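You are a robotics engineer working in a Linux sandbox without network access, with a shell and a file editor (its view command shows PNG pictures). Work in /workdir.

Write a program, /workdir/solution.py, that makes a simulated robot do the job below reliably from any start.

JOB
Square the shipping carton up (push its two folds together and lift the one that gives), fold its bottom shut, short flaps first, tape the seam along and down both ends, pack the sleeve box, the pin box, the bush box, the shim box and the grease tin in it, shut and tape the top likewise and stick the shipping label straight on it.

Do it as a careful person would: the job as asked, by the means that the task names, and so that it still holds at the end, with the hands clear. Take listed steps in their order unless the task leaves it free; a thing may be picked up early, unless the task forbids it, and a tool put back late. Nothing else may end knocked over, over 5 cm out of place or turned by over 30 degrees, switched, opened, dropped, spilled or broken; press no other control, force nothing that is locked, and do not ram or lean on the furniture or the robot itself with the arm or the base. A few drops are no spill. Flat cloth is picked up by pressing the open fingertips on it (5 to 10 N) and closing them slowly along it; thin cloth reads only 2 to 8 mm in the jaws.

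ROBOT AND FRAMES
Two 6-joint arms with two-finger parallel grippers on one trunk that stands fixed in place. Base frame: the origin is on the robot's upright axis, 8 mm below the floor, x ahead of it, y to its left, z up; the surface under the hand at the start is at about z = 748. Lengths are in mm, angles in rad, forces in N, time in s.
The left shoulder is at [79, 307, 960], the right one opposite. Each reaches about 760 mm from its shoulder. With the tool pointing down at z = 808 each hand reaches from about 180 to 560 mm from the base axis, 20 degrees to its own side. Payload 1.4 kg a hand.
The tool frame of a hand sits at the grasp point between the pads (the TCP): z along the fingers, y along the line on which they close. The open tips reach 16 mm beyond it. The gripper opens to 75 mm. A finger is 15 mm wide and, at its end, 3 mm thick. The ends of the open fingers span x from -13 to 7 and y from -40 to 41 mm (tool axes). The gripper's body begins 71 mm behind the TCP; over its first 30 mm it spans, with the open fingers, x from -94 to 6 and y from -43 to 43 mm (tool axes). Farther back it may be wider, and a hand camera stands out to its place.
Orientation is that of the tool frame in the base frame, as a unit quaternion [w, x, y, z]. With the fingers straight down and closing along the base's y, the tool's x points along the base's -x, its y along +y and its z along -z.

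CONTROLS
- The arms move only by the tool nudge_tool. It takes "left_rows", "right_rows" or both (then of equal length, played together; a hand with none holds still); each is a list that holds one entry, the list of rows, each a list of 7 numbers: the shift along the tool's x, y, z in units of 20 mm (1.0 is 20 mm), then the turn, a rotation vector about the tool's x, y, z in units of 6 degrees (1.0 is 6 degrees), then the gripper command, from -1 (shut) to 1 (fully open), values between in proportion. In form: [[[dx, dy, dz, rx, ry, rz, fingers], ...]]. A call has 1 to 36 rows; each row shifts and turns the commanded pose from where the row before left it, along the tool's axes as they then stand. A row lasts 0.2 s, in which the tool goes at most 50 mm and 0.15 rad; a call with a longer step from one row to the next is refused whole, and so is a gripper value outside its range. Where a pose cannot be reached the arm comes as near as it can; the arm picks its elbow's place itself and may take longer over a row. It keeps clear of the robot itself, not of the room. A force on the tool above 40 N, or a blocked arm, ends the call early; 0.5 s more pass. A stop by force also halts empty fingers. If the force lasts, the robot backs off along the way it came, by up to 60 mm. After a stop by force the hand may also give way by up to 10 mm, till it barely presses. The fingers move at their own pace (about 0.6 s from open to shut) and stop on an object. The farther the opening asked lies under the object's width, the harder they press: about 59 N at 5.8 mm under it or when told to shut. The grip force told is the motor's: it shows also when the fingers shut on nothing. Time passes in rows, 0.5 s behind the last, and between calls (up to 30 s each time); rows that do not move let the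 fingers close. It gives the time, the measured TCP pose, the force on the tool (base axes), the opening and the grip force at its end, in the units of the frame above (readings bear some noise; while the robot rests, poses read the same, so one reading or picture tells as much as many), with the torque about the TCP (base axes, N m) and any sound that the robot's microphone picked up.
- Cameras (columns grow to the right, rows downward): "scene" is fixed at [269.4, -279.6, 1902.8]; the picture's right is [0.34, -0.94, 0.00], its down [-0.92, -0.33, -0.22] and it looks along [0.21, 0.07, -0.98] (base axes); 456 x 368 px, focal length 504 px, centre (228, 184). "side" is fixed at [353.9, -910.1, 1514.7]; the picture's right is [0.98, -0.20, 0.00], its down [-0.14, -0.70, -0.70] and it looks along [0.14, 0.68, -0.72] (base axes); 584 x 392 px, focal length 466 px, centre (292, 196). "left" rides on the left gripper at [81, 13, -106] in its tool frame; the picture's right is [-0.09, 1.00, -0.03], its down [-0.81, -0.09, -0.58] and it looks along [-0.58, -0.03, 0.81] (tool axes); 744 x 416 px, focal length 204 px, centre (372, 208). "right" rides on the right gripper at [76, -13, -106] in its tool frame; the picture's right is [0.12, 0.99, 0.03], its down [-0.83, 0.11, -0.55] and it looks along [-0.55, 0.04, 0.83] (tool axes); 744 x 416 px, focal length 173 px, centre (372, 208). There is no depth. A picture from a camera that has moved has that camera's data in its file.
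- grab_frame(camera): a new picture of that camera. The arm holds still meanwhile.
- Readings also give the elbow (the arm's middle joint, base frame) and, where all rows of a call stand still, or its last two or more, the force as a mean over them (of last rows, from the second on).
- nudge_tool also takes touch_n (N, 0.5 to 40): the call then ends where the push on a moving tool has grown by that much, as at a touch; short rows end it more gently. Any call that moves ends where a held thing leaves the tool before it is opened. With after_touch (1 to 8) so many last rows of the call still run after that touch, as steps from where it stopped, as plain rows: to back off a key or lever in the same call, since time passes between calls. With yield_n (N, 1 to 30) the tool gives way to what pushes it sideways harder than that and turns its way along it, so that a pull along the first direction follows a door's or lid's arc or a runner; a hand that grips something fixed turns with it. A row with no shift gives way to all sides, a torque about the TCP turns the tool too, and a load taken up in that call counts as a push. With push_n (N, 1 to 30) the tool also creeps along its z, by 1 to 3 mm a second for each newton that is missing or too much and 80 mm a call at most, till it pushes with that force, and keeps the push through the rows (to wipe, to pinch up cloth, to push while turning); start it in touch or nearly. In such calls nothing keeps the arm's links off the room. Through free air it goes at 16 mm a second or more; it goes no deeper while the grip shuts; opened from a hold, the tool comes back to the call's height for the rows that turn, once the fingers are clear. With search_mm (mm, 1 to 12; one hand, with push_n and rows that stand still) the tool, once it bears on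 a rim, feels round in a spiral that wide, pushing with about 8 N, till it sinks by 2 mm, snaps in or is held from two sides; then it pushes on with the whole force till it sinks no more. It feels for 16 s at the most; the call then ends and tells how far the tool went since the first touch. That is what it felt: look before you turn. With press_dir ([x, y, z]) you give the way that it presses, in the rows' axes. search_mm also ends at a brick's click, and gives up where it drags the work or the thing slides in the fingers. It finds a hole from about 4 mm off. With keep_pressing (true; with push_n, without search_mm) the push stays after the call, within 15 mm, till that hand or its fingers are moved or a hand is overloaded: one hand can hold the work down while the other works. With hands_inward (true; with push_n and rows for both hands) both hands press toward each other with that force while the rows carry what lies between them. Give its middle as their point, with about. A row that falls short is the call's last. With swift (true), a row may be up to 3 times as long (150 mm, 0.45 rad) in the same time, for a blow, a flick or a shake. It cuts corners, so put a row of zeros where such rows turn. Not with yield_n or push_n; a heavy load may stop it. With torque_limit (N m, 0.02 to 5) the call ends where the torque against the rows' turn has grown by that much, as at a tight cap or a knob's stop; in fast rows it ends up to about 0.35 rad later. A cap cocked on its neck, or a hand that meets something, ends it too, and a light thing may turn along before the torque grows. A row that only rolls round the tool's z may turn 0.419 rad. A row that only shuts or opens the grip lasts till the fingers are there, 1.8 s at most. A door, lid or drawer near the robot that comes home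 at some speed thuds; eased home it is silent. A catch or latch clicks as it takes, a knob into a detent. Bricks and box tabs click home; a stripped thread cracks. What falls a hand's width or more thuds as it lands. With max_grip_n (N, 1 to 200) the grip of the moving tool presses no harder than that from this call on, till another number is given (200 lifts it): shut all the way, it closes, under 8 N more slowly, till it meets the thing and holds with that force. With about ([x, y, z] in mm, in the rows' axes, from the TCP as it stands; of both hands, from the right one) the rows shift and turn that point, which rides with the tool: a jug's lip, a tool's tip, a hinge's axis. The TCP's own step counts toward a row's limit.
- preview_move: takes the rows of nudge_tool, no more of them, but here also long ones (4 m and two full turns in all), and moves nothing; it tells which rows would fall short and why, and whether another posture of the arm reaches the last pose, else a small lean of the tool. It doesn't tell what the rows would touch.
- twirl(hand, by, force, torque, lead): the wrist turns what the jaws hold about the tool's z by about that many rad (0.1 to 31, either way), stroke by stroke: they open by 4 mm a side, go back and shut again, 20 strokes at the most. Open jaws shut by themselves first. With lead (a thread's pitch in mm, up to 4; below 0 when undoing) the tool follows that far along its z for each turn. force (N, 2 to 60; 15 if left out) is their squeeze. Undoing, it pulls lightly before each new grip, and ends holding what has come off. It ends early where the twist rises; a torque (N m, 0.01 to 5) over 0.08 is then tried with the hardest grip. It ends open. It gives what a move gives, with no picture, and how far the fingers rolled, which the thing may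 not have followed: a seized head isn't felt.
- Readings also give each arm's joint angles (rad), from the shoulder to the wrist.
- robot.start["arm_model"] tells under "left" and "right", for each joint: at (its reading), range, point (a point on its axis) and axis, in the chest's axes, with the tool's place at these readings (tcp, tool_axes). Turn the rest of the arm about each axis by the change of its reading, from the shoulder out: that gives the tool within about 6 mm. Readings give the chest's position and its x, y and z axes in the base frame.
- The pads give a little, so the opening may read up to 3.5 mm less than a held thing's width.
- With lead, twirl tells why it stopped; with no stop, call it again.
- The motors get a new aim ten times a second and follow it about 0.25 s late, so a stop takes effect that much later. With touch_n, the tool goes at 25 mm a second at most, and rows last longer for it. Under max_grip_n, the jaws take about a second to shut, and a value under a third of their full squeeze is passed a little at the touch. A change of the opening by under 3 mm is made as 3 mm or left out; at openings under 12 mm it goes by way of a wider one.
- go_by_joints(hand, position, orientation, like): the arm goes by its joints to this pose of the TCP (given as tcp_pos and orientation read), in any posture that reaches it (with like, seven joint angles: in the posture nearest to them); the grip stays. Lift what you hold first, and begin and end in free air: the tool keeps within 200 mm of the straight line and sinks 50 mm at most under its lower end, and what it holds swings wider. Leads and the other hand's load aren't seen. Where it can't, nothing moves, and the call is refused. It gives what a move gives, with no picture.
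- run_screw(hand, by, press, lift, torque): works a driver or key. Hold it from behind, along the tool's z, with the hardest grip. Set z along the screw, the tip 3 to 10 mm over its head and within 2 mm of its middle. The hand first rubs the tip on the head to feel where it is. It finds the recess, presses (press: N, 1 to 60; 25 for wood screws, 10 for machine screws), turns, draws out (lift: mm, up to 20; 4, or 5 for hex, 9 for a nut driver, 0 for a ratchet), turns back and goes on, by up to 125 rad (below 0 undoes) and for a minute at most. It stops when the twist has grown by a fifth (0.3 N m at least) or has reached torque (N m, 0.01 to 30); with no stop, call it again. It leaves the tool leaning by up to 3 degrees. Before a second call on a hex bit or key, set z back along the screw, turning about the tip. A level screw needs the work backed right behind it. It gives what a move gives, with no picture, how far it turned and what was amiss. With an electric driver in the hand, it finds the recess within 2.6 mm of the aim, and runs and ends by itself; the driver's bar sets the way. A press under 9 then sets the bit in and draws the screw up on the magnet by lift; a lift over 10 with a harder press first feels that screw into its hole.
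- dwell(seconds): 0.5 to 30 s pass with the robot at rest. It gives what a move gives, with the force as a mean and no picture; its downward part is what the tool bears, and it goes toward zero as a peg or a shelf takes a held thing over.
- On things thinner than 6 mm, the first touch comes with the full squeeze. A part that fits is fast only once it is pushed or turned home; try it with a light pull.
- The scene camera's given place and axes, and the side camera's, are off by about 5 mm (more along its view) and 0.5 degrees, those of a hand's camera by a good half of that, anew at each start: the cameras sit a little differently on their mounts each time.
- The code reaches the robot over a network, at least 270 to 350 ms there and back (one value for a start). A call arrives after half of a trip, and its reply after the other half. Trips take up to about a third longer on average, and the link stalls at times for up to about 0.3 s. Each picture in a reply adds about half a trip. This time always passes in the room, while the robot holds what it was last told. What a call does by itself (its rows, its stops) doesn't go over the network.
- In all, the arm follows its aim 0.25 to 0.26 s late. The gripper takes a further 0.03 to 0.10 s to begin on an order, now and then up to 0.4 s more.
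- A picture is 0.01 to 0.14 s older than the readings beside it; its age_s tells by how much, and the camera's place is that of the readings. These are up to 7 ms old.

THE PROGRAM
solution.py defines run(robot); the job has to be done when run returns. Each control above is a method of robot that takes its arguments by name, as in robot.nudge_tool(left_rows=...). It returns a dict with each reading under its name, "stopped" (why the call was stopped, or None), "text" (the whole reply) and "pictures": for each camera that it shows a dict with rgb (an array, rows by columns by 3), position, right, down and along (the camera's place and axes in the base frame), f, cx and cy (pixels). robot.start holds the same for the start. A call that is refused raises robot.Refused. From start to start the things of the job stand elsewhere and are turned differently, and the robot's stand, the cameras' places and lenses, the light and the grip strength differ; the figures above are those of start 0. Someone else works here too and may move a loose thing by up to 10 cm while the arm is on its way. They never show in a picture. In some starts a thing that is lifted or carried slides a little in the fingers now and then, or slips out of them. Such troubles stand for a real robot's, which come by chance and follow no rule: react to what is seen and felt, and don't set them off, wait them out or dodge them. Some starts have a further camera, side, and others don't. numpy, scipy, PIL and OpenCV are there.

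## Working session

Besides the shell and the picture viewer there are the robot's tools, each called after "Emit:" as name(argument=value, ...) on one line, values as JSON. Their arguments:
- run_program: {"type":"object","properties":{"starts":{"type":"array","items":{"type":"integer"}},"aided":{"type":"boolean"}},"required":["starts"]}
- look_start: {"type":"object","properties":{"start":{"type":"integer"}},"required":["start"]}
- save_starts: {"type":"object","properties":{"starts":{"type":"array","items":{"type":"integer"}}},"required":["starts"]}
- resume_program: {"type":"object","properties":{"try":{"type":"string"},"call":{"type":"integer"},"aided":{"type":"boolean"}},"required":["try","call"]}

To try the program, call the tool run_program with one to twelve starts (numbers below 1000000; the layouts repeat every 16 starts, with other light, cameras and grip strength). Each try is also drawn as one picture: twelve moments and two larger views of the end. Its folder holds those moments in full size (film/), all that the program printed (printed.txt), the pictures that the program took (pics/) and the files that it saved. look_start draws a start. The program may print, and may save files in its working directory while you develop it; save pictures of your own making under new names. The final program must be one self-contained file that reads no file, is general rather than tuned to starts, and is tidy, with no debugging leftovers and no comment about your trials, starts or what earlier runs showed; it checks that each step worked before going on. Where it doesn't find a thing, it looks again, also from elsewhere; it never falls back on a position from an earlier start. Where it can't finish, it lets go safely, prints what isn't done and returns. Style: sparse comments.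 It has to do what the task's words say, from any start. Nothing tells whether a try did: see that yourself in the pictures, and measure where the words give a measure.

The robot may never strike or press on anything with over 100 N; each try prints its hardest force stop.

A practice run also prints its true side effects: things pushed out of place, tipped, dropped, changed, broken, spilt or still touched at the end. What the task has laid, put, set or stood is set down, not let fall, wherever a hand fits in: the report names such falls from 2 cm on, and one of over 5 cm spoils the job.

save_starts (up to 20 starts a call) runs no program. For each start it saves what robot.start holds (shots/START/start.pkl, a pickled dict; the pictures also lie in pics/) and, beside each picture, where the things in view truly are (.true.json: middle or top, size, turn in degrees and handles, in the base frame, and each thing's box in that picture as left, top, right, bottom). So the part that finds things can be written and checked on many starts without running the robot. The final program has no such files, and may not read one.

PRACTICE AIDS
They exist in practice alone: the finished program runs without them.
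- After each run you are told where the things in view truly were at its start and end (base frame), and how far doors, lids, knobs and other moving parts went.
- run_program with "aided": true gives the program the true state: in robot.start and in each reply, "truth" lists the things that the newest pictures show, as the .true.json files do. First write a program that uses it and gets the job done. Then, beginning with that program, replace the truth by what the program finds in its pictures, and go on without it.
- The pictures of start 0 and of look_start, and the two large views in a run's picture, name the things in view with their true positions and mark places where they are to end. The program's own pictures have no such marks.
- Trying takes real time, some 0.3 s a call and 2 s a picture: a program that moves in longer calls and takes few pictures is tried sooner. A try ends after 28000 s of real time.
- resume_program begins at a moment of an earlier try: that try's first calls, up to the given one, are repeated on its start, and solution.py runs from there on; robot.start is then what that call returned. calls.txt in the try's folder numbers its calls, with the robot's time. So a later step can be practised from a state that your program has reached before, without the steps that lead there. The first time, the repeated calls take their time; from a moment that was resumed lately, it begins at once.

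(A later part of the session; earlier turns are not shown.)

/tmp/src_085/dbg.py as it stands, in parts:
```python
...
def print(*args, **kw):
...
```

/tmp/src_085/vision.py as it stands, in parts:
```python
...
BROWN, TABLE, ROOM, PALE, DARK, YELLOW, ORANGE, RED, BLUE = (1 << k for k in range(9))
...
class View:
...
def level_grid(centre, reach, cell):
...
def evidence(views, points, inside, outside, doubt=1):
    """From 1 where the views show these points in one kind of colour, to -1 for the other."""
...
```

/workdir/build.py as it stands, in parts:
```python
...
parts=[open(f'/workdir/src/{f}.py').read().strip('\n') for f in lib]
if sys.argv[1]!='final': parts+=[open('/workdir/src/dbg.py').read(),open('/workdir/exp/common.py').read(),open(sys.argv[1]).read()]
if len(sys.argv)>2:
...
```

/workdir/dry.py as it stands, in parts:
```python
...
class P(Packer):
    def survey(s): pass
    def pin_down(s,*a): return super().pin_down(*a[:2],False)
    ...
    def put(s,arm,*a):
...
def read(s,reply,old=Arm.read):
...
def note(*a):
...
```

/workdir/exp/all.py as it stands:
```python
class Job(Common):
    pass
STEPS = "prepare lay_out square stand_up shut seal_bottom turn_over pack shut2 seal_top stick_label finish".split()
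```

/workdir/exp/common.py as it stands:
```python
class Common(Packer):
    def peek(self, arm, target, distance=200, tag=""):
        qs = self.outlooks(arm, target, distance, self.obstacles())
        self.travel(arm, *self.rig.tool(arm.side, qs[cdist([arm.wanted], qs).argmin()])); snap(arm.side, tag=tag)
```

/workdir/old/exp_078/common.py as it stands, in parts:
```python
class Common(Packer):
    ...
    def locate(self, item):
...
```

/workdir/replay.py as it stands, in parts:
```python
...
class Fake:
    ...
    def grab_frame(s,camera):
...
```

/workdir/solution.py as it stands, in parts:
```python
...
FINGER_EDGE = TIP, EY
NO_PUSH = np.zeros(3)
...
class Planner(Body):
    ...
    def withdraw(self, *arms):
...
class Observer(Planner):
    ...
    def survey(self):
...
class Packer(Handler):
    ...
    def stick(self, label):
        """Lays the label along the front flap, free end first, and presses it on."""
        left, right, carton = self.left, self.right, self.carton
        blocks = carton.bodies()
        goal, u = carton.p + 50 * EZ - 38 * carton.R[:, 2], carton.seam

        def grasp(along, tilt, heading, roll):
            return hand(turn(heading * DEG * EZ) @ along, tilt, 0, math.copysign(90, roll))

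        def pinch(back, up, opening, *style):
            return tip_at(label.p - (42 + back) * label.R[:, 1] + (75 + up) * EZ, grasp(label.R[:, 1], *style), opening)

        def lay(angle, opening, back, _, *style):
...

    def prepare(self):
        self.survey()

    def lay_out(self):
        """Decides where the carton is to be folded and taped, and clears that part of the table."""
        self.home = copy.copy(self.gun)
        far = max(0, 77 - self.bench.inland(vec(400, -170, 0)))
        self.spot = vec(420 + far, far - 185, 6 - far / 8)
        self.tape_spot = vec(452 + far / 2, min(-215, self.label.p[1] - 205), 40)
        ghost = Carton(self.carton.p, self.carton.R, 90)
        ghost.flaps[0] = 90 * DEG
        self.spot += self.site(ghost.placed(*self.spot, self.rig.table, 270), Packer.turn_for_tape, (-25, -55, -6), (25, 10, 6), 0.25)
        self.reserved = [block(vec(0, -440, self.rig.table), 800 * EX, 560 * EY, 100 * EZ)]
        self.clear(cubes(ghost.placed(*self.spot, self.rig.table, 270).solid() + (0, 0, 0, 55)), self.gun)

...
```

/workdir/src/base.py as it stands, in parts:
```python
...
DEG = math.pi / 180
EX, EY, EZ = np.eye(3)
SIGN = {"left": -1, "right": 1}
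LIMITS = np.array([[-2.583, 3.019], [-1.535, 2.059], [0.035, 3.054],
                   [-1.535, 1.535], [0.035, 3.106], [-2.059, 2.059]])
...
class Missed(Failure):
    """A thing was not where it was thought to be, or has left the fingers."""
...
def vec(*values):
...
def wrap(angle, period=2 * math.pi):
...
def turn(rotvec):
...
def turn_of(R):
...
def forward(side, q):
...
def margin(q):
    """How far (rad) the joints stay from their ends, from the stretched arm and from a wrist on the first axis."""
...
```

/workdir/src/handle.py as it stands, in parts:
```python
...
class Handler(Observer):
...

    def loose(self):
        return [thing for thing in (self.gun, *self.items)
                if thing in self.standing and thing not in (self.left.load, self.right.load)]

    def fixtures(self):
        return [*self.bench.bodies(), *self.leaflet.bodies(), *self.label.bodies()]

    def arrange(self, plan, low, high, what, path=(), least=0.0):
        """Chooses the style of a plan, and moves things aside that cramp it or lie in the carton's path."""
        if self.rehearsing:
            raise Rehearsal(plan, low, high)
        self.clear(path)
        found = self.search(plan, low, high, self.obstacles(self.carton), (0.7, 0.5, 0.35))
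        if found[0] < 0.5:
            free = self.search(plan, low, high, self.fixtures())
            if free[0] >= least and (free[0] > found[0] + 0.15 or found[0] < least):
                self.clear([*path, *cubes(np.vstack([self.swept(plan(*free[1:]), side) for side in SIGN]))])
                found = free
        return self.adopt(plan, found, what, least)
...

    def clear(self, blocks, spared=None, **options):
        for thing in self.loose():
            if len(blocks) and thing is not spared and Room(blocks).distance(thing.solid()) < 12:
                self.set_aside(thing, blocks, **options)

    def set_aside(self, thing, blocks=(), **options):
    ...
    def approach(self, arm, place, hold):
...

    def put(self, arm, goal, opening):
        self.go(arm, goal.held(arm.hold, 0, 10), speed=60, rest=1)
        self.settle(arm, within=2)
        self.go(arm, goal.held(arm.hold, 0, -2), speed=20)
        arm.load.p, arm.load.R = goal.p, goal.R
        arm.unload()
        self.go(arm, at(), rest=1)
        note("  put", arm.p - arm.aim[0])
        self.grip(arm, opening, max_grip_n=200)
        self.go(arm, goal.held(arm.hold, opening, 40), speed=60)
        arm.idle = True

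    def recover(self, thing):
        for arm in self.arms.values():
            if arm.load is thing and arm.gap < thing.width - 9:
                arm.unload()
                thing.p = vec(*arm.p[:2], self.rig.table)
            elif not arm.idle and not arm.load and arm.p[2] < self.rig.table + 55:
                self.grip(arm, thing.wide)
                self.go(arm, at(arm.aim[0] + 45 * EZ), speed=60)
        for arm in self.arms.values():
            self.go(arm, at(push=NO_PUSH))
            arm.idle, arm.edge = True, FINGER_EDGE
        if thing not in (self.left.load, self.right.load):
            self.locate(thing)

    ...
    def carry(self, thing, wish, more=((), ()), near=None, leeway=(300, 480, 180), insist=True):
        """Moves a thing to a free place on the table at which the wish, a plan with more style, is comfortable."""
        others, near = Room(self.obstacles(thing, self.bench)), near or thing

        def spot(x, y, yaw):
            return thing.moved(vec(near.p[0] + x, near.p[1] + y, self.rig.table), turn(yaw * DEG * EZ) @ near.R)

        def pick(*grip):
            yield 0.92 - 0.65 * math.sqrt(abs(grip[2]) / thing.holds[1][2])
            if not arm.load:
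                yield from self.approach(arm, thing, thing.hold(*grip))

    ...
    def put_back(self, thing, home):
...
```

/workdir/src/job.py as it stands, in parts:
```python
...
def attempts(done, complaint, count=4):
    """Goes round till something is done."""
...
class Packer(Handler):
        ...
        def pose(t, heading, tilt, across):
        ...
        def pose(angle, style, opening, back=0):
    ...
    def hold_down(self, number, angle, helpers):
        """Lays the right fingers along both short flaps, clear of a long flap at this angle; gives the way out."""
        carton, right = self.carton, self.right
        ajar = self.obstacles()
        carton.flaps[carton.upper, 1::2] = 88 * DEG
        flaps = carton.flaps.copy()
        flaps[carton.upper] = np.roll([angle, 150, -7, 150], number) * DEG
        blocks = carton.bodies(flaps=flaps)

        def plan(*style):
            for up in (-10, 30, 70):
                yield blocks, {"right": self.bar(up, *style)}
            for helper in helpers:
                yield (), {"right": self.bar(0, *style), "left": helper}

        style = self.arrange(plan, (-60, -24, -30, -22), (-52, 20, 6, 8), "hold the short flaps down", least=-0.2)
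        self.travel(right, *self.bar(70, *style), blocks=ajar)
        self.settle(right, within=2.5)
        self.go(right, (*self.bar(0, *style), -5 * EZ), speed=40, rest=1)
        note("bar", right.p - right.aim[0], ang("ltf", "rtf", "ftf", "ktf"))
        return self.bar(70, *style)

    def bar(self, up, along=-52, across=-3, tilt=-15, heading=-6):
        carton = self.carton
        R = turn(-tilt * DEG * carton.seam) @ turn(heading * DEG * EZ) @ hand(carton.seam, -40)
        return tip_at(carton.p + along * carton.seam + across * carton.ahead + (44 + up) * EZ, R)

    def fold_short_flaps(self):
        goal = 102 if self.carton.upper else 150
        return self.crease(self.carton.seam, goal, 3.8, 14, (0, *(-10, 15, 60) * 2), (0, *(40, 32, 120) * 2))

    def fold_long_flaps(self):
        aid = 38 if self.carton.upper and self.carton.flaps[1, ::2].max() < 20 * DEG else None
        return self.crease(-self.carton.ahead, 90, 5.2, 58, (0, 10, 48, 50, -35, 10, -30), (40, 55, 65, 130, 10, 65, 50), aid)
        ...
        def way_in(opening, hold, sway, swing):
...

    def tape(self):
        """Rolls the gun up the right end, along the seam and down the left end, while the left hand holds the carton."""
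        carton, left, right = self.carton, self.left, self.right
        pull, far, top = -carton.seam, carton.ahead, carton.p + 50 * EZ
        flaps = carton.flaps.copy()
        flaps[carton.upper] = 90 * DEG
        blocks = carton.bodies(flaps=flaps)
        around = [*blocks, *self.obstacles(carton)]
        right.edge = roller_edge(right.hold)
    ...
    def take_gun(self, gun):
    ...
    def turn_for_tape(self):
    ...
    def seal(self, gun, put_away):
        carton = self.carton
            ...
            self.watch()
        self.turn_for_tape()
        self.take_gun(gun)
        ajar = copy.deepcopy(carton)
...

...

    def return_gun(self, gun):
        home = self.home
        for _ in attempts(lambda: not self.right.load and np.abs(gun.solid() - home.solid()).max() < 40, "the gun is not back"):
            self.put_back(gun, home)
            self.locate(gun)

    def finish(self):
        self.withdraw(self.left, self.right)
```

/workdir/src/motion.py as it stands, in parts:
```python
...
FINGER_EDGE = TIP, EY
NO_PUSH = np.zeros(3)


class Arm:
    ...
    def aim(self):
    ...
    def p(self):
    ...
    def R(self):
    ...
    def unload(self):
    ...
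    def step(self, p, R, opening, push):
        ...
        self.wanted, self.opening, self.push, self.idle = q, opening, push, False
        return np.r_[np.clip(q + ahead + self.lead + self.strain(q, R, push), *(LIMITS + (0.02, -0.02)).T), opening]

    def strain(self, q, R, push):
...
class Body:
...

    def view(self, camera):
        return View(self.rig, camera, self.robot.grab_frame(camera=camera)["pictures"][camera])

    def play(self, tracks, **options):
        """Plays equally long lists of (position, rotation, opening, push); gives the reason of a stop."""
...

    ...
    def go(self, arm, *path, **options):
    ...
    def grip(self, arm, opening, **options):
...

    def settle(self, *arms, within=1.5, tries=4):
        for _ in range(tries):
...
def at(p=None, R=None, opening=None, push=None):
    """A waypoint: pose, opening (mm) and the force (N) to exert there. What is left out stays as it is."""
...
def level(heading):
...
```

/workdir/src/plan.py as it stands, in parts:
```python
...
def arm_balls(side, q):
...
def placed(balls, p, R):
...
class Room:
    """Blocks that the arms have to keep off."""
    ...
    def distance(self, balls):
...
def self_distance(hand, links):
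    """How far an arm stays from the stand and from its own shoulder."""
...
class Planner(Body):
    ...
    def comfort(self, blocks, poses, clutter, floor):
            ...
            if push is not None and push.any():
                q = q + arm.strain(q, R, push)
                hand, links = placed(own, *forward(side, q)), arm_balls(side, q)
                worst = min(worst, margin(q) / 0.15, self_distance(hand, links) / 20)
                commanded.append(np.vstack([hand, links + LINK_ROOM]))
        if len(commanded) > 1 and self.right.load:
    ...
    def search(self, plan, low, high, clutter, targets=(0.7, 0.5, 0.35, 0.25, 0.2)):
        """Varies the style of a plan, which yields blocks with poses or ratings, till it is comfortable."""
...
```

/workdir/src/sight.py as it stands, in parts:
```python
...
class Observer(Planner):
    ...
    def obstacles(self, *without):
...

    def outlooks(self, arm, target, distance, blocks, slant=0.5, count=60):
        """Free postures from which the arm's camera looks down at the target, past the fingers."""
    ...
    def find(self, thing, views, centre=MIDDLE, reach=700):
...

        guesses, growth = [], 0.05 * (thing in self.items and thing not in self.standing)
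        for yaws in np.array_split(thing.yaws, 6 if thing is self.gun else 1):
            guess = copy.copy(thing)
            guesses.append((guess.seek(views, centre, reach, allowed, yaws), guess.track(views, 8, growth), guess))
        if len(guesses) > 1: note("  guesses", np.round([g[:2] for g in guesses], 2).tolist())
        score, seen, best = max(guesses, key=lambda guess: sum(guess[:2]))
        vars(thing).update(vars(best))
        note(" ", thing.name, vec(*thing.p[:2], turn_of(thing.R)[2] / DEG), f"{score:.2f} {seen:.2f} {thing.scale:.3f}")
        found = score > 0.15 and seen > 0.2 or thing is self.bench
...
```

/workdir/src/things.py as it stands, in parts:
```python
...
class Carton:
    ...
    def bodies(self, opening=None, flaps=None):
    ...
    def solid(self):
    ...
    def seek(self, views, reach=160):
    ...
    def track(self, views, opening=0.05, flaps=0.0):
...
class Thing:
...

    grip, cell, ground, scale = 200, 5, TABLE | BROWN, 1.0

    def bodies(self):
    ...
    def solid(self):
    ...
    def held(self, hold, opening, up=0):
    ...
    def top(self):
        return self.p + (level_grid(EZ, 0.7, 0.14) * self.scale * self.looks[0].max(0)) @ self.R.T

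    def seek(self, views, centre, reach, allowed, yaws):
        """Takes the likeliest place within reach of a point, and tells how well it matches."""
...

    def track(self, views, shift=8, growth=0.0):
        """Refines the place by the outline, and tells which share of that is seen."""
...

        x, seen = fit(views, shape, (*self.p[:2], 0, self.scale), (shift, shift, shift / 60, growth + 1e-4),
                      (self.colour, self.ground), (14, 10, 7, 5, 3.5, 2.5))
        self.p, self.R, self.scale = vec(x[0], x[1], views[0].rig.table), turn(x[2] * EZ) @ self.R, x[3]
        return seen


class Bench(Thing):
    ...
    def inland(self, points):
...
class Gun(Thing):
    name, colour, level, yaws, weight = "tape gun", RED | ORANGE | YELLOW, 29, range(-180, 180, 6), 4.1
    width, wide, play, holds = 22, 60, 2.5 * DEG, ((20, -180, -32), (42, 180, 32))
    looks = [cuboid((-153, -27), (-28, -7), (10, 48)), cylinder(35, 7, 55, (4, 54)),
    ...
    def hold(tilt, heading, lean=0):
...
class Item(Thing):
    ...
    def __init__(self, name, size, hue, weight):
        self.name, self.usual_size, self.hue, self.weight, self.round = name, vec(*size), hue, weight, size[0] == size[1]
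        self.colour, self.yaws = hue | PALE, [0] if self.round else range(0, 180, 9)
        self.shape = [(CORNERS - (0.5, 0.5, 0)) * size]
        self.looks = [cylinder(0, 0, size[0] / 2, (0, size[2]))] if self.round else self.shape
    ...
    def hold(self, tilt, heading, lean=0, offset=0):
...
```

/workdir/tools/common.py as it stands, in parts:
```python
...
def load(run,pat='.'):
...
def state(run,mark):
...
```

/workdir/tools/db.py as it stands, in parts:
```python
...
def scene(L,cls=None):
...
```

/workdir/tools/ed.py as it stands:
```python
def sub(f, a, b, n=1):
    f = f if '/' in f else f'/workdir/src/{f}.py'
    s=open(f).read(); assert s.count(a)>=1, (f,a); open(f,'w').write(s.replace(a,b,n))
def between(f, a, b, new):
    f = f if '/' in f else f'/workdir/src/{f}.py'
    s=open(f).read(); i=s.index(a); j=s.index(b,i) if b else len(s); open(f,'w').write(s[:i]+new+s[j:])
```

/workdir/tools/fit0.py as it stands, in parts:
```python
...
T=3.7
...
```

```bash
cd /workdir && cat > /tmp/e.py <<'E'
exec(open('/workdir/tools/ed.py').read())
sub('sight','''        guesses, growth = [], 0.05 * (thing in self.items and thing not in self.standing)
        for yaws in np.array_split(thing.yaws, 6 if thing is self.gun else 1):
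            guess = copy.copy(thing)
            guesses.append((guess.seek(views, centre, reach, allowed, yaws), guess.track(views, 8, growth), guess))
''','''        guesses = []
        for yaws in np.array_split(thing.yaws, thing.guesses):
            guess = copy.copy(thing)
            guess.scale = 1.0
            guesses.append((guess.seek(views, centre, reach, allowed, yaws), guess.track(views, 0.04 * (thing in self.items)), guess))
''')
sub('things','''    grip, cell, ground, scale = 200, 5, TABLE | BROWN, 1.0
''','''    grip, cell, ground, scale, guesses = 200, 5, TABLE | BROWN, 1.0, 1
''')
sub('things','''    def track(self, views, shift=8, growth=0.0):''','''    def track(self, views, growth=0.0):''')
sub('things','''(shift, shift, shift / 60, growth + 1e-4),
                      (self.colour, self.ground), (14, 10, 7, 5, 3.5, 2.5))
        self.p, self.R, self.scale = vec(x[0], x[1], views[0].rig.table), turn(x[2] * EZ) @ self.R, x[3]
        return seen
''','''(8, 8, 0.13, growth + 1e-4),
                      (self.colour, self.ground), (14, 10, 7, 5, 3.5, 2.5))
        self.p, self.R, self.scale = vec(x[0], x[1], views[0].rig.table), turn(x[2] * EZ) @ self.R, np.clip(x[3], 0.91, 1.09)
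        return seen - 2 * abs(x[3] - self.scale)
''')
sub('things','''    name, colour, level, yaws, weight = "tape gun", RED | ORANGE | YELLOW, 29, range(-180, 180, 6), 4.1
''','''    name, colour, level, yaws, guesses, weight = "tape gun", RED | ORANGE | YELLOW, 29, range(-180, 180, 6), 6, 4.1
''')
sub('things','''        self.colour, self.yaws = hue | PALE, [0] if self.round else range(0, 180, 9)
''','''        self.colour, (self.yaws, self.guesses) = hue | PALE, ([0], 1) if self.round else (range(0, 180, 9), 4)
''')
sub('sight','''        if len(guesses) > 1: note("  guesses"''','''        if len(guesses) > 4: note("  guesses"''')
E
python3 /tmp/e.py; OMP_NUM_THREADS=1 tools/refind.py 2>&1 | cut -c1-200
```

```text
080:22 14s 0.59 0.88 0.995 | 0.58 0.91 1.011 | 0.49 0.84 0.996 | 0.62 0.74 0.996 | 0.60 0.86 1.000
     lab 3/0 tap 1/-1 shi 1/-0/-1.3 gre 2/0/-1.5 sle 1/-0/-1.4 pin 1/-1/-1.4 bus 2/-0/-1.0 car 0
084:24 13s 0.65 0.84 0.975 | 0.57 0.93 1.031 | 0.39 0.77 0.984 | 0.55 0.73 0.977 | 0.61 0.87 0.982
     lab 3/-1 tap 1/-1 shi 1/-0/-0.5 gre 2/0/-0.4 sle 0/0/-0.4 pin 1/0/-0.9 bus 0/-0/-0.2 car 1
085:29 12s 0.65 0.87 0.933 | 0.64 0.90 1.012 | 0.26 0.65 0.950 | 0.52 0.73 0.956 | 0.74 0.90 0.959
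     lab 3/0 tap 3/-1 shi 0/-0/-2.0 gre 1/0/-3.4 sle 3/-0/-1.3 pin 0/-0/-0.8 bus 1/-0/-0.7 car 1
085:40 12s 0.64 0.91 0.977 | 0.57 0.88 1.030 | 0.44 0.84 0.982 | 0.45 0.78 0.978 | 0.59 0.86 0.982
     lab 3/-0 shi 1/-0/-0.4 gre 2/0/-0.5 sle 0/0/-0.6 pin 0/1/-0.9 bus 1/-0/-0.2 car 1
086:32 12s 0.55 0.73 0.994 | 0.66 0.90 0.988 | 0.48 0.86 0.991 | 0.56 0.70 0.994 | 0.58 0.82 0.993
     lab 3/-0 tap 4/1 shi 4/-0/-0.3 gre 1/0/-2.6 sle 2/0/-0.8 pin 1/-0/-0.5 bus 3/-0/-0.4 car 2
086:33 13s 0.70 0.67 1.000 | 0.65 0.85 1.003 | 0.42 0.75 1.001 | 0.62 0.77 0.980 | 0.67 0.86 1.010
     lab 3/-1 tap 1/-2 shi 1/0/-1.0 gre 1/0/0.1 sle 0/-0/-0.9 pin 0/0/-2.7 bus 0/-0/-0.4 car 0
086:34 13s 0.62 0.81 0.955 | 0.58 0.86 1.019 | 0.61 0.87 0.976 | 0.60 0.82 0.976 | 0.65 0.84 0.975
     lab 4/0 tap 2/-1 shi 2/0/-1.7 gre 2/0/-0.0 sle 0/0/-0.1 pin 0/-0/-0.1 bus 2/-0/-0.6 car 1
089:35 12s 0.77 0.78 0.952 | 0.62 0.87 1.010 | 0.67 0.90 0.927 | 0.57 0.72 0.910 | 0.59 0.79 0.933
     lab 4/1 shi 1/-0/1.1 gre 1/0/-2.5 sle 1/-0/-0.3 pin 2/0/-1.7 bus 2/0/-0.4 car 2
089:36 13s 0.53 0.80 1.051 | 0.58 0.61 0.935 | 0.44 0.81 1.055 | 0.40 0.71 1.038 | 0.55 0.87 1.056
     lab 4/-0 tap 2/-2 shi 1/-0/-1.0 gre 2/0/-0.2 sle 1/-1/-1.3 pin 2/-1/-2.7 bus 2/-0/-0.3 car 1
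089:37 12s 0.54 0.80 1.025 | 0.59 0.90 1.026 | 0.53 0.87 1.027 | 0.42 0.65 1.023 | 0.58 0.86 1.024
     lab 3/-0 tap 5/-0 shi 2/-0/-0.5 gre 1/0/-1.7 sle 1/0/-0.6 pin 1/-1/-1.0 bus 1/0/-0.4 car 1
```

```bash
cd /workdir && ls runs/089_start36/d | tail -8; ./mont.py 89:36 '005[3-9]|006[0-2]' 2 0.8
```

```text
0046_left.pkl
0048_left.pkl
0050_left.pkl
0053_left.pkl
0057_right.pkl
0060_left.pkl
0062_left.pkl
0071_left.pkl
/workdir/runs/089_start36 4
```

View /workdir/v/m.png

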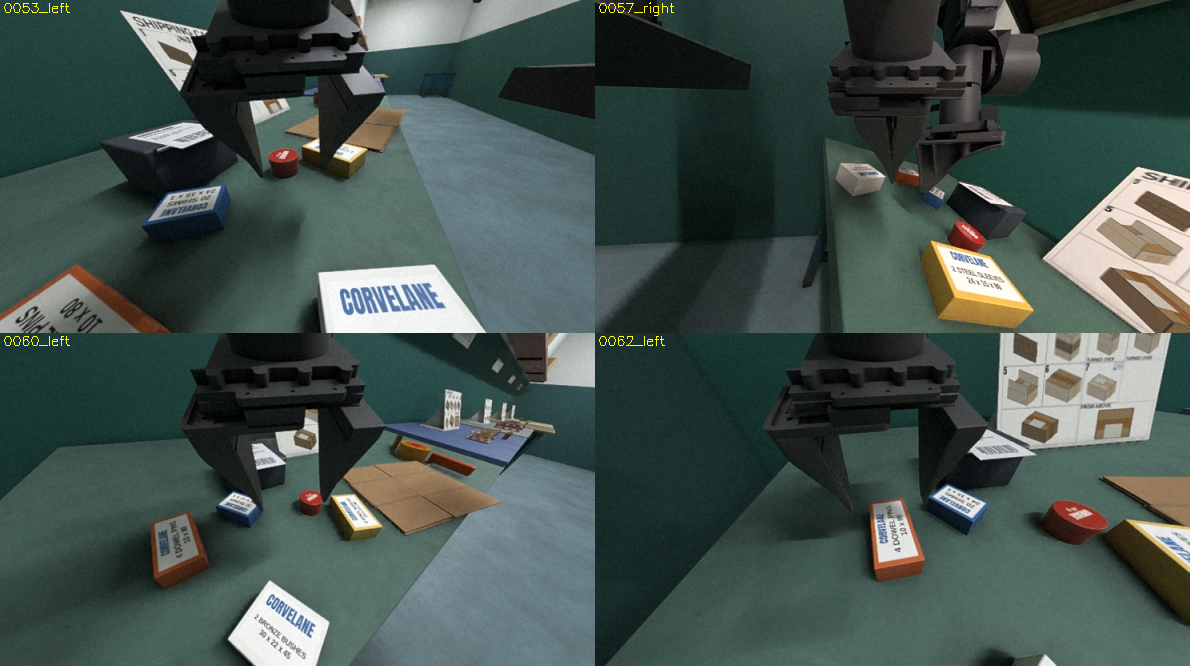

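```bash
cd /workdir && cat tools/db.py | head -60; cat > tools/moved.py <<'E'
#!/usr/bin/env python3
"""moved.py L.. : can a thing that was moved by 6..10 cm still be picked (neighbours cleared)?"""
exec(open('/workdir/tools/db.py').read())
note=lambda *a:0
rng=np.random.default_rng(1)
for L in map(int,sys.argv[1:]):
    J=scene(L,Packer);out=[]
    for th in (*J.items,J.gun):
        p0=th.p.copy()
        for k in range(3):
            while True:
                th.p=p0+rng.uniform(60,100)*level(rng.uniform(0,360))
                if Room(J.obstacles(th,J.bench)).distance(th.solid())>8 and J.bench.inland(th.bodies()).min()>5: break
                k+=.01
                if k>8: th.p=p0;break
            vals=[]
            for arm in sorted(J.arms.values(), key=lambda arm: SIGN[arm.side] * (th.p[1] + 120)):
                def pick(*grip):
                    yield 0.92 - 0.65 * math.sqrt(abs(grip[2]) / th.holds[1][2])
                    yield from J.approach(arm, th, th.hold(*grip))
                vals.append(J.search(pick,*th.holds,J.fixtures(),(.2,.2))[0])
                if vals[-1]>=.2: break
            out.append('.' if max(vals)>=.2 else f' {th.name[:3]}{th.p[:2].round().astype(int).tolist()}/{turn_of(th.R)[2]/DEG:.0f}:{max(vals):.2f} ')
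        th.p=p0
    print(L,''.join(out),flush=True)
E
chmod +x tools/moved.py; export OMP_NUM_THREADS=1; time (printf '%s\n' $(seq 0 15) | xargs -P2 -I{} tools/moved.py {} 2>&1 | sort -n)
```

```text
exec(open('/workdir/replay.py').read())
DB=pickle.load(open('/workdir/v/db.pkl','rb'))
def scene(L,cls=None):
    global J
    J=(cls or Packer)(Fake(L));d=DB[L%16];J.rig.state[-1]=d['table']
    J.carton=Carton(*copy.deepcopy(d['carton']));J.standing=[J.carton]
    for t in [J.bench,J.leaflet,J.label,J.gun]+J.items:
        t.p,t.R,t.scale=copy.deepcopy(d['things'][t.name]);J.standing.append(t)
    for a in J.arms.values():
        s=SIGN[a.side];a.wanted=a.command=a.joints=J.rig.posture(a.side,vec(270,-430*s,1000),turn(-0.45*s*EZ)@turn(2.9*EY));a.opening=0;a.idle=True
    return J
def plot(J,title='',sc=.3,extra=()):
    im=np.full((int(1000*sc),int(1500*sc),3),255,np.uint8)
    f=lambda P:np.c_[(600-P[:,1])*sc,(1050-P[:,0])*sc].astype(np.int32)
    col={'table':(200,230,200),'leaflet':(180,180,180),'label':(60,60,60),'tape gun':(255,0,0),'shim box':(0,0,255),'grease tin':(200,0,60),'sleeve box':(230,200,0),'pin box':(255,130,0),'bush box':(130,130,200)}
    for t in sorted(J.standing,key=lambda t:t is not J.bench):
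        for b in t.bodies(): cv2.fillConvexPoly(im,cv2.convexHull(f(b)),col.get(getattr(t,'name',0),(150,100,40)))
    for P,c in extra:
        for p in f(np.atleast_2d(P)): cv2.circle(im,tuple(p),2,c,-1)
    for y in (300,-300): cv2.circle(im,tuple(f(np.array([[60,y]]))[0]),5,(0,0,0),-1)
    cv2.putText(im,str(title),(5,20),0,.6,(0,0,0),1)
    return im
0 ..................
1 ..................
2 ..................
3 ..................
4 ..................
5 ..................
6 ..................
7 .......... pin[487, 138]/-80:-0.73 .......
8 ..................
9 ..................
10 ..................
11 ................ tap[466, -797]/38:-1.03  tap[472, -809]/38:-1.87 
12 ..................
13 ..................
14 ..................
15 ..................
real	0m5.182s
user	0m9.815s
sys	0m0.390s
```

```bash
cd /workdir && for d in runs/08[6-9]*; do echo -n "$(basename $d): "; awk '/^(move|take|tape|pack) the/{w=$1 substr($3,1,3)} /  seat/{gsub(/ +/," "); sub(/ seat /,""); printf "%s%s ", w, $0}' $d/log.txt; echo; done | cut -c1-900; ./lg 89 37 | grep -E "label|bare|packed|put " | tr '\n' ' ' | cut -c1-900
```

```text
086_start32: 
086_start33: 
086_start34: 
087_start32: 
088_start33: movetap[-0. -2.3 0.3] 0.24 tapesea[-4.1 1.1 0.2] 0.54 movetap[-0.3 2.4 1.6] 0.5 movesle[ 3.5 -4.1 2.6] 0.7 takesle[2.2 0.8 0.8] 0.64 movepin[ 0.7 2.3 -0.2] 0.78 takepin[ 1.6 3.4 -0.6] 0.77 takegre[-2.6 2.7 1.6] 0.62 movebus[-10.7 1.3 0.8] 0.93 takebus[-2.9 -0.7 3.5] 0.51 moveshi[ 0.9 -2. -0.5] 0.68 takeshi[ 1.4 -0.5 0.1] 0.69 tapesea[-3.1 1.5 0.4] 0.62 movetap[0.5 5.1 3.7] 0.49 
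089_start35: movegre[0. 1.6 0.7] 0.87 movesle[-1.2 4.4 0.8] 0.95 movepin[-0.9 -0.8 0.6] 0.8 movetap[-0.6 -0.8 2. ] 0.44 tapesea[-0.1 -0.6 1.4] 0.73 movetap[-1. 1.6 1.3] 0.42 
089_start36: movepin[-0.1 -0.5 -0.6] 0.82 
089_start37: movetap[-4.2 2.2 2.7] 0.42 tapesea[ 0.5 -0.4 0.5] 0.72 movetap[-0.5 2.2 1.3] 0.52 movesle[ 1.5 -1.7 -1. ] 0.86 takesle[-0.3 -0.3 -1.1] 0.68 takepin[-1.9 -0.4 6.1] 0.53 movegre[-1.2 1.4 4. ] 0.85 takegre[5.1 4.5 2. ] 0.65 movebus[0.1 0.3 0.3] 0.22 takebus[-8.5 5.8 0.7] 0.7 moveshi[ 1. -2. -0.4] 0.87 takeshi[10.7 -0.3 -2.4] 0.74 tapesea[ 1.1 -0.5 0.7] 0.79 movetap[-0.2 2.6 1.5] 0.52 movetap[-3.5 1.5 1.4] 0.54 
  label [429.2 129.3 -78.9] 0.31 0.77 1.000   put [-2.  -1.8  2.4]   put [0.4 1.1 1.1]   put [-3.1  2.1  1.1]   put [-2.5 -1.5  1. ]   packed 0.63   put [-0.2  2.7  3.7]   packed 0.64   put [-2.1  0.9  1.7]   put [-1.1 -0.8  1.7]   packed 0.48   put [-3.6  2.6  0.6]   put [ 0.2 -2.  -4.6]   packed 0.13   put [-0.4  0.4  1.6]   put [ 1.9 -0.7  4.4]   packed 0.6   put [1.7 0.3 1.6]   put [-1.5  0.6 -1. ]   label [427.9 134.9 -81.7] 0.27 0.87 1.000 stick the label on [60.   5.   0.2 53.7 15.2 41.5] 0.92    bare 0.52 0.3 label 0.9 [  6.3   4.  -99.9] -2.3 == stick_label call 776 t 1745  
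```

View /workdir/runs/089_start37/film.png

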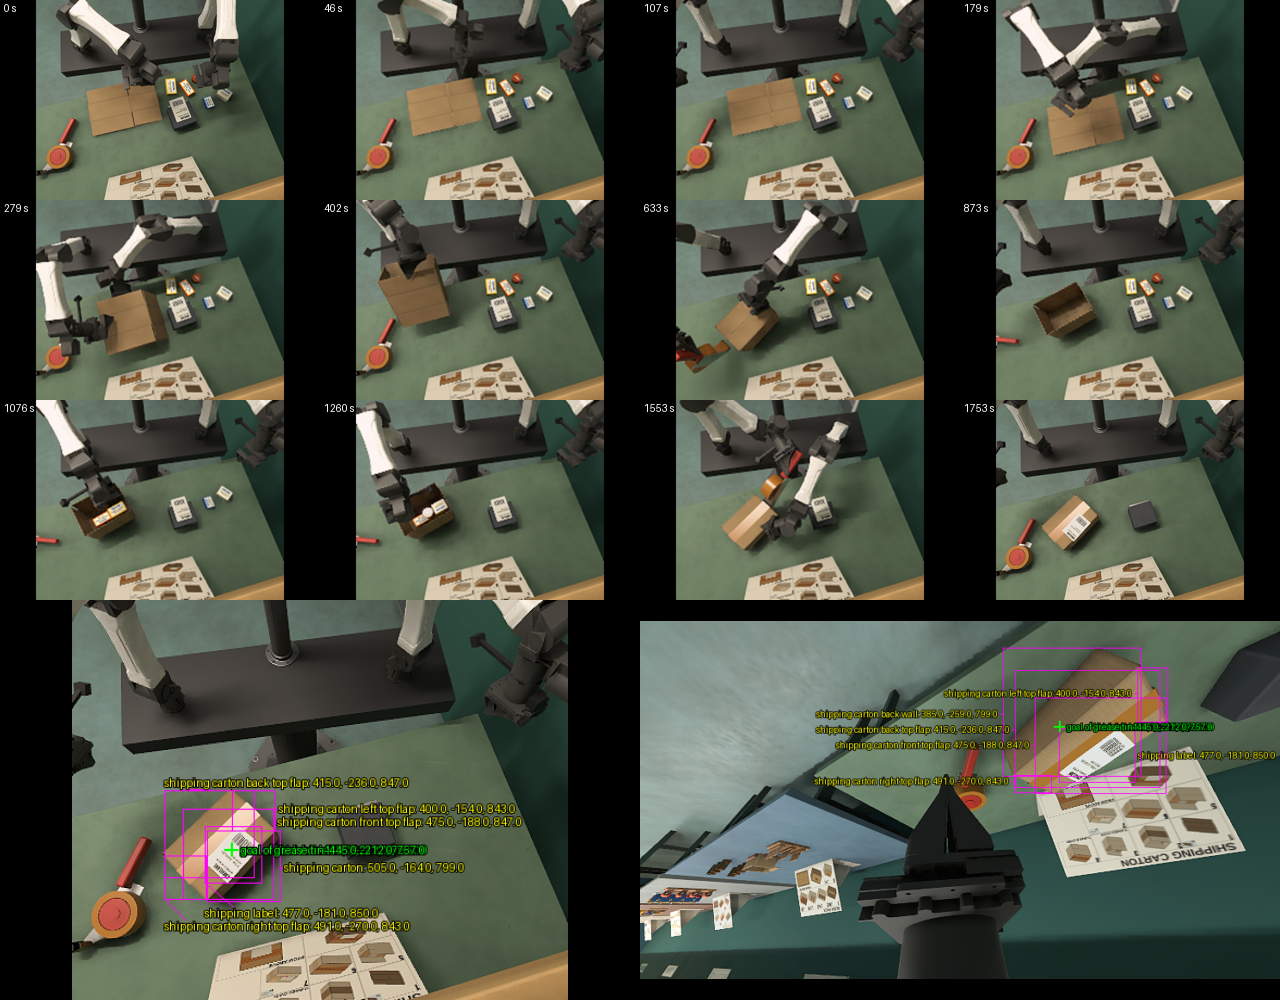

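```bash
cd /workdir && grep -h -E "^(label|stick the)" runs/08*/log.txt; cat > /tmp/e.py <<'E'
exec(open('/workdir/tools/ed.py').read())
sub('motion','''        return np.r_[np.clip(q + ahead + self.lead + self.strain(q, R, push), *(LIMITS + (0.02, -0.02)).T), opening]
''','''        strain = self.strain(q, R, push)
        strain /= max(1, np.abs(strain).max() / MOST_STRAIN)
        return np.r_[np.clip(q + ahead + self.lead + strain, *(LIMITS + (0.02, -0.02)).T), opening]
''')
sub('motion','''NO_PUSH = np.zeros(3)
''','''NO_PUSH = np.zeros(3)
MOST_STRAIN = 0.37
''')
sub('motion','''    def settle(self, *arms''','''    def release(self, arm, opening):
        """Opens the fingers once the arm is slack, so that it does not spring."""
        for _ in range(2):
            if np.linalg.norm(arm.p - arm.aim[0]) > 7:
                self.go(arm, at(arm.p, arm.R), speed=60, rest=1)
        self.grip(arm, opening, max_grip_n=200)

    def settle(self, *arms''')
sub('plan','''                q = q + arm.strain(q, R, push)
                hand, links = placed(own, *forward(side, q)), arm_balls(side, q)
                worst = min(worst, margin(q) / 0.15, self_distance(hand, links) / 20)
''','''                strain = arm.strain(q, R, push)
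                hand, links = placed(own, *forward(side, q + strain)), arm_balls(side, q + strain)
                worst = min(worst, margin(q + strain) / 0.15, self_distance(hand, links) / 20, 4.3 - 4 * np.abs(strain).max() / MOST_STRAIN)
''')
between('handle','''    def put(self, arm, goal, opening):''','''    def recover(self, thing):''','''    def put(self, arm, goal, opening):
        self.go(arm, goal.held(arm.hold, 0, 10), speed=60, rest=1)
        if arm.p[2] < arm.aim[0][2] + 14:
            self.settle(arm, within=2)
            self.go(arm, goal.held(arm.hold, 0, -2), speed=20)
        arm.load.p, arm.load.R = goal.p, goal.R
        arm.unload()
        self.go(arm, at(), rest=1)
        note("  put", arm.p - arm.aim[0])
        self.release(arm, opening)
        self.go(arm, at(arm.aim[0] + 42 * EZ), speed=60)
        arm.idle = True

''')
sub('handle','''                self.grip(arm, thing.wide)
''','''                self.release(arm, thing.wide)
''')
sub('things','''        return self.p + (level_grid(EZ, 0.7, 0.14) * self.scale * self.looks[0].max(0)) @ self.R.T
''','''        low, high = self.looks[0].min(0), self.looks[0].max(0)
        return self.p + self.scale / 2 * (low + high + level_grid(EZ, 0.7, 0.14) * (high - low)) @ self.R.T
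''')
sub('things','''scale, guesses = 200, 5, TABLE | BROWN, 1.0, 1''','''scale, guesses, astray = 200, 5, TABLE | BROWN, 1.0, 1, False''')
between('handle','''    def loose(self):''','''    def fixtures(self):''','')
sub('sight','''    def outlooks(self''','''    def loose(self):
        return [thing for thing in (self.gun, *self.items)
                if thing in self.standing and thing not in (self.left.load, self.right.load)]

    def view(self, camera):
        """A new picture. Things in whose place it shows bare table have gone astray."""
        view = View(self.rig, camera, self.robot.grab_frame(camera=camera)["pictures"][camera])
        for thing in self.loose():
            thing.astray |= evidence([view], thing.top(), thing.colour, TABLE).mean() < -0.55
        return view

    def look_for_strays(self):
        for thing in self.loose():
            if thing.astray:
                note("ASTRAY", thing.name)
                self.locate(thing)

    def outlooks(self''')
between('motion','''    def view(self, camera):''','''    def play(self''','')
sub('sight','''        vars(thing).update(vars(best))
        note(" ", thing''','''        vars(thing).update(vars(best), astray=False)
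        note(" ", thing''')
sub('handle','''    def clear(self, blocks, spared=None, **options):
''','''    def clear(self, blocks, spared=None, **options):
        self.look_for_strays()
''')
sub('handle','''        others, near = Room(self.obstacles(thing, self.bench)), near or thing
''','''        self.look_for_strays()
        others, near = Room(self.obstacles(thing, self.bench)), near or thing
''')
between('job','''        self.settle(right, within=2.5)
        self.go(right, *way_in(0, right.hold, *style)[:4], speed=70)''','''    def tape(self):''','''        try:
            self.settle(right, within=2.5)
            self.go(right, *way_in(0, right.hold, *style)[:4], speed=70)
            self.put(right, goal, item.width + 8)
        except Missed:
            note("SLIPPED in the carton")
            right.unload()
        self.standing.remove(item)
        self.go(right, *[pose for pose in way_in(right.opening, right.hold, *style)[2::-1] if pose[0][2] > right.aim[0][2] - 5], speed=100)
        right.idle = True
        shown = evidence([self.view("right")], goal.top(), item.colour, BROWN).mean()
        note("  packed", round(shown, 2))
        if shown < -0.4:
            raise Missed(f"the {item.name} is not in the carton")

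''')
sub('job','''        self.turn_for_tape()
        self.take_gun(gun)''','''        with contextlib.suppress(NoRoom):
            self.turn_for_tape()
        self.take_gun(gun)''')
between('job','''    def return_gun(self, gun):''','''    def finish(self):''','''    def return_gun(self, gun):
        home = self.home
        try:
            for _ in attempts(lambda: not self.right.load and np.abs(gun.solid() - home.solid()).max() < 40, "it slips"):
                self.put_back(gun, home)
                self.locate(gun)
        except Failure as trouble:
            print(f"The tape gun is not back in its place: {trouble}.")
            if self.right.load:
                self.set_aside(gun)

''')
E
python3 /tmp/e.py; cat tools/ed.py; grep -n "def view" -A2 dry.py; python3 - <<'E'
exec(open('/workdir/tools/common.py').read())
for r,m in (('80:22','finish'),('86:34','finish'),('88:33','finish'),('89:37','finish')):
    try: n,T,J=state(r,m)
    except Exception as e: print(r,e);continue
    l=T['shipping label'];c=T['shipping carton inside'];R=turn((c['yaw']+90)*DEG*EZ)
    print(r,(vec(*l['centre'])-c['top'])@R,wrap(l['yaw']-c['yaw'],90))
E
```

```text
label [652.3 134.3 -91.3] 0.31 0.69 1.000
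stick the label on [74.9  0.   0.  52.7 13.8 36.8] 1.0 
label [739.2  98.6 -60.9] 0.39 0.52 1.000
label [503.3  -6.2 -99.3] 0.37 0.65 1.000
stick the label on [75.   0.   0.1 60.  17.5  0. ] 0.95 
label 0.83 [  6.8   2.  -99.9] -0.5
stick the label on [75.   0.   0.1 60.  17.5  0. ] 1.0 
label 0.76 [   3.     4.4 -100.3] 0.1
stick the label on [60.   5.   0.2 53.7 15.2 41.5] 0.92 
label 0.9 [  6.3   4.  -99.9] -2.3
def sub(f, a, b, n=1):
    f = f if '/' in f else f'/workdir/src/{f}.py'
    s=open(f).read(); assert s.count(a)>=1, (f,a); open(f,'w').write(s.replace(a,b,n))
def between(f, a, b, new):
    f = f if '/' in f else f'/workdir/src/{f}.py'
    s=open(f).read(); i=s.index(a); j=s.index(b,i) if b else len(s); open(f,'w').write(s[:i]+new+s[j:])
16:    def view(s,c): return FakeView(s.rig)
17-    def take(s,arm,thing,hold):
18-        arm.floor=thing.width;super().take(arm,thing,hold)
80:22 [41.6 -0.6 92. ] 0.0
86:34 [42.6 -0.5 93. ] 0.0
88:33 [39.5  2.8 92. ] -1.0
89:37 [44.3  4.7 93. ] 3.0
```

```bash
cd /workdir && cat > src/main.py <<'E'
def run(robot):
    packer = Packer(robot)
    steps = [("finding the things", packer.survey), ("clearing a place", packer.lay_out),
             ("squaring the carton", packer.square), ("standing it up", packer.stand_up),
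             ("folding the bottom", packer.shut), ("taping the bottom", packer.seal_bottom),
             ("turning it over", packer.turn_over), ("packing", packer.pack), ("folding the top", packer.shut),
             ("taping the top", packer.seal_top), ("labelling", packer.stick_label)]
    for k, (_, step) in enumerate(steps):
        try:
            step()
        except (Failure, robot.Refused) as trouble:
            print(f"Stopped because {trouble}. Not done: {', '.join(name for name, _ in steps[k:])}.")
            break
    packer.let_go()
E
cat > /tmp/e.py <<'E'
exec(open('/workdir/tools/ed.py').read())
sub('job','''carton.p + 50 * EZ - 38 * carton.R[:, 2]''','''carton.p + 50 * EZ - 34 * carton.R[:, 2]''')
between('job','''    def prepare(self):''','''    def lay_out(self):''','')
between('job','''
    def finish(self):''',None,'')
open('/workdir/src/handle.py','a').write('''
    def let_go(self):
        """Sets down what is held and takes the hands away."""
        for arm in self.arms.values():
            self.go(arm, at(push=NO_PUSH))
            arm.idle, arm.edge = True, FINGER_EDGE
        for arm in self.arms.values():
            with contextlib.suppress(Failure):
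                if arm.load:
                    self.set_aside(arm.load)
            with contextlib.suppress(Failure):
                if self.standing:
                    self.withdraw(arm)
''')
open('/workdir/exp/common.py','a').write('''    def prepare(self): self.survey()
    def finish(self): self.let_go()
''')
sub('/workdir/build.py','''if sys.argv[1]!='final': parts+=''','''if sys.argv[1]=='final':
    import re
    parts.append(open('/workdir/src/main.py').read().strip('\\n'))
    parts=[re.sub(r'(?m)^ *(if .*: )?(note|tell|snap)\\(.*\\)\\n','',re.sub(r' *def tell\\(.*\\n.*\\n\\n','',p+'\\n')).rstrip('\\n') for p in parts]
else: parts+=''')
E
python3 /tmp/e.py; ./build.py final && grep -n -E "note|tell\(|snap\(|ang\(" solution.py; wc solution.py; python3 -m pyflakes solution.py 2>&1 | head; export OMP_NUM_THREADS=1; time ./dryall 3 4 6 9
```

```text
1907:        def tell(tag):
  2108  12762 101881 solution.py
python3.13: No module named pyflakes
3 CRASH prepare: AttributeError("'P' object has no attribute 'prepare'") line (57, '<module>') 0c 0s cpu0
4 CRASH prepare: AttributeError("'P' object has no attribute 'prepare'") line (57, '<module>') 0c 0s cpu0
6 CRASH prepare: AttributeError("'P' object has no attribute 'prepare'") line (57, '<module>') 0c 0s cpu0
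9 CRASH prepare: AttributeError("'P' object has no attribute 'prepare'") line (57, '<module>') 0c 0s cpu0
real	0m0.491s
user	0m0.853s
sys	0m0.107s
```

```bash
cd /workdir && sed -i 's/    def survey(s): pass/    def prepare(s): pass\n    def finish(s): s.let_go()/' dry.py && sed -i "s/def tell\\\\(.\*\\\\n.\*\\\\n\\\\n/def tell\\\\(.*\\\\n.*\\\\n.*\\\\n\\\\n/" build.py && grep -n "def tell" build.py; ./build.py final && grep -n -E "note|tell\(|snap\(|ang\(" solution.py; export OMP_NUM_THREADS=1; time ./dryall
```

```text
9:    parts=[re.sub(r'(?m)^ *(if .*: )?(note|tell|snap)\(.*\)\n','',re.sub(r' *def tell\(.*\n.*\n.*\n\n','',p+'\n')).rstrip('\n') for p in parts]
0 GR SL PI TA SL squ squ sta fol3 fol mov TA4 tap TA mov mov sta pac2 pac2 PI pac6 GR pac5 BU pac4 SH fol fol hol3 mov6 tap cannottape gunright-2.47 TA TA sti 466c 1236s cpu47
1 BU site[80.4  1.2  0. ]0.64 sli TA squ squ sta fol4 fol mov tap TA site[  5.1 -51.8   0.4]0.7 mov mov sta pac2 SL5 pac3 pac6 pac6 BU pac4 SH fol fol hol3 mov6 tap TA sti 408c 1139s cpu45
2 PI3 squ squ sta fol4 fol mov tap TA mov mov sta pac2 pac2 PI pac6 GR pac4 BU pac4 SH fol fol hol3 mov6 tap TA sti 397c 1076s cpu39
3 GR SL site[ 4.7 15.2  0. ]0.77 sli squ squ sta fol4 fol mov TA tap TA mov mov sta pac2 SL3 pac2 pac6 GR pac3 BU pac4 fol fol hol3 mov6 tap cannottape gunright0.15 TA TA sti3 428c 1185s cpu49
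4 SH GR SL squ squ sta fol4 fol mov TA tap TA mov mov sta pac3 SL3 tak4 pac2 cannotpin boxleft-0.22 cannotpin boxright-2.57 BU PI3 pac6 GR pac BU4 tak4 pac4 SH fol fol hol3 mov6 tap cannottape gunright-0.95 TA TA sti 469c 1267s cpu49
5 site[-25.  -35.4  -0.4]0.6 site[95.3 -0.   0. ]0.61 sli squ squ6 sta fol1 fol6 mov5 TA tap TA site[  5.8 -47.6  -0.6]0.7 mov mov sta pac2 SL pac3 pac6 GR pac BU pac3 SH fol fol hol3 mov6 tap cannottape gunright-2.39 TA TA sti 420c 1161s cpu59
6 squ squ sta fol3 fol mov TA tap TA mov mov sta pac2 SL pac2 PI pac6 GR pac6 BU pac4 SH fol fol hol3 mov6 tap cannottape gunright-2.6 TA TA sti 423c 1170s cpu43
7 site[48.1  4.2  0. ]0.7 sli TA squ squ sta fol5 fol mov TA tap TA mov mov sta pac2 pac2 PI pac6 pac4 BU pac4 fol fol hol3 mov6 tap cannottape gunright-2.73 TA TA sti 406c 1123s cpu46
8 SL2 BU squ squ sta fol4 fol mov TA tap TA mov mov sta pac3 SL2 tak3 pac2 PI pac6 GR pac5 BU pac4 SH fol fol hol3 mov6 tap cannottape gunright-1.4 TA TA sti 444c 1203s cpu47
9 GR SL site[-76.1  84.6   0. ]0.57 sli squ7 squ5 sta fol4 fol mov TA tap TA mov mov sta pac2 SL pac2 pac6 GR pac4 BU pac4 SH fol fol hol3 mov6 tap TA sti 430c 1153s cpu47
10 GR BU site[-13.8  74.9   0. ]0.65 sli squ squ6 sta fol4 fol mov TA tap TA mov mov sta pac3 pac3 PI pac6 GR pac6 BU pac4 SH fol fol hol3 mov6 tap TA sti 434c 1192s cpu45
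11 GR SL PI site[14.7 98.   0. ]0.6 sli squ squ sta fol4 fol mov TA4 tap TA mov mov sta pac2 SL pac2 PI pac6 pac4 pac4 SH fol fol hol3 mov6 tap cannottape gunright-3.77 TA TA sti 443c 1210s cpu45
12 SL BU GR TA GR squ squ sta fol4 fol mov TA tap TA mov mov sta pac3 SL pac3 pac7 pac BU pac4 SH fol fol hol3 mov6 tap cannottape gunright-1.02 TA TA sti 453c 1211s cpu44
13 PI BU site[145.9  70.8   0. ]0.48 sli squ5 squ sta fol4 fol mov TA tap TA site[ 19.4 -63.    3.1]0.67 mov SH mov sta6 pac2 pac2 PI pac6 GR pac4 BU pac4 SH fol fol hol3 mov6 tap cannottape gunright-0.69 TA TA sti 450c 1206s cpu60
14 BU GR squ squ sta fol4 fol mov TA tap TA mov mov sta pac3 pac3 PI pac6 GR4 pac BU pac4 SH fol fol hol3 mov6 tap TA3 sti 421c 1147s cpu40
15 GR SL squ squ sta fol4 fol mov TA tap TA site[ -7.1 -10.9   3.4]0.76 mov PI mov sta pac3 SL pac3 PI pac6 GR pac BU pac5 SH fol fol hol3 mov6 tap TA sti 447c 1211s cpu52
real	6m47.103s
user	12m36.313s
sys	0m0.564s
```

```bash
cd /workdir; ./build.py exp/all.py 89:35 shut
```

```text
resume try 089_start35 call 226
```

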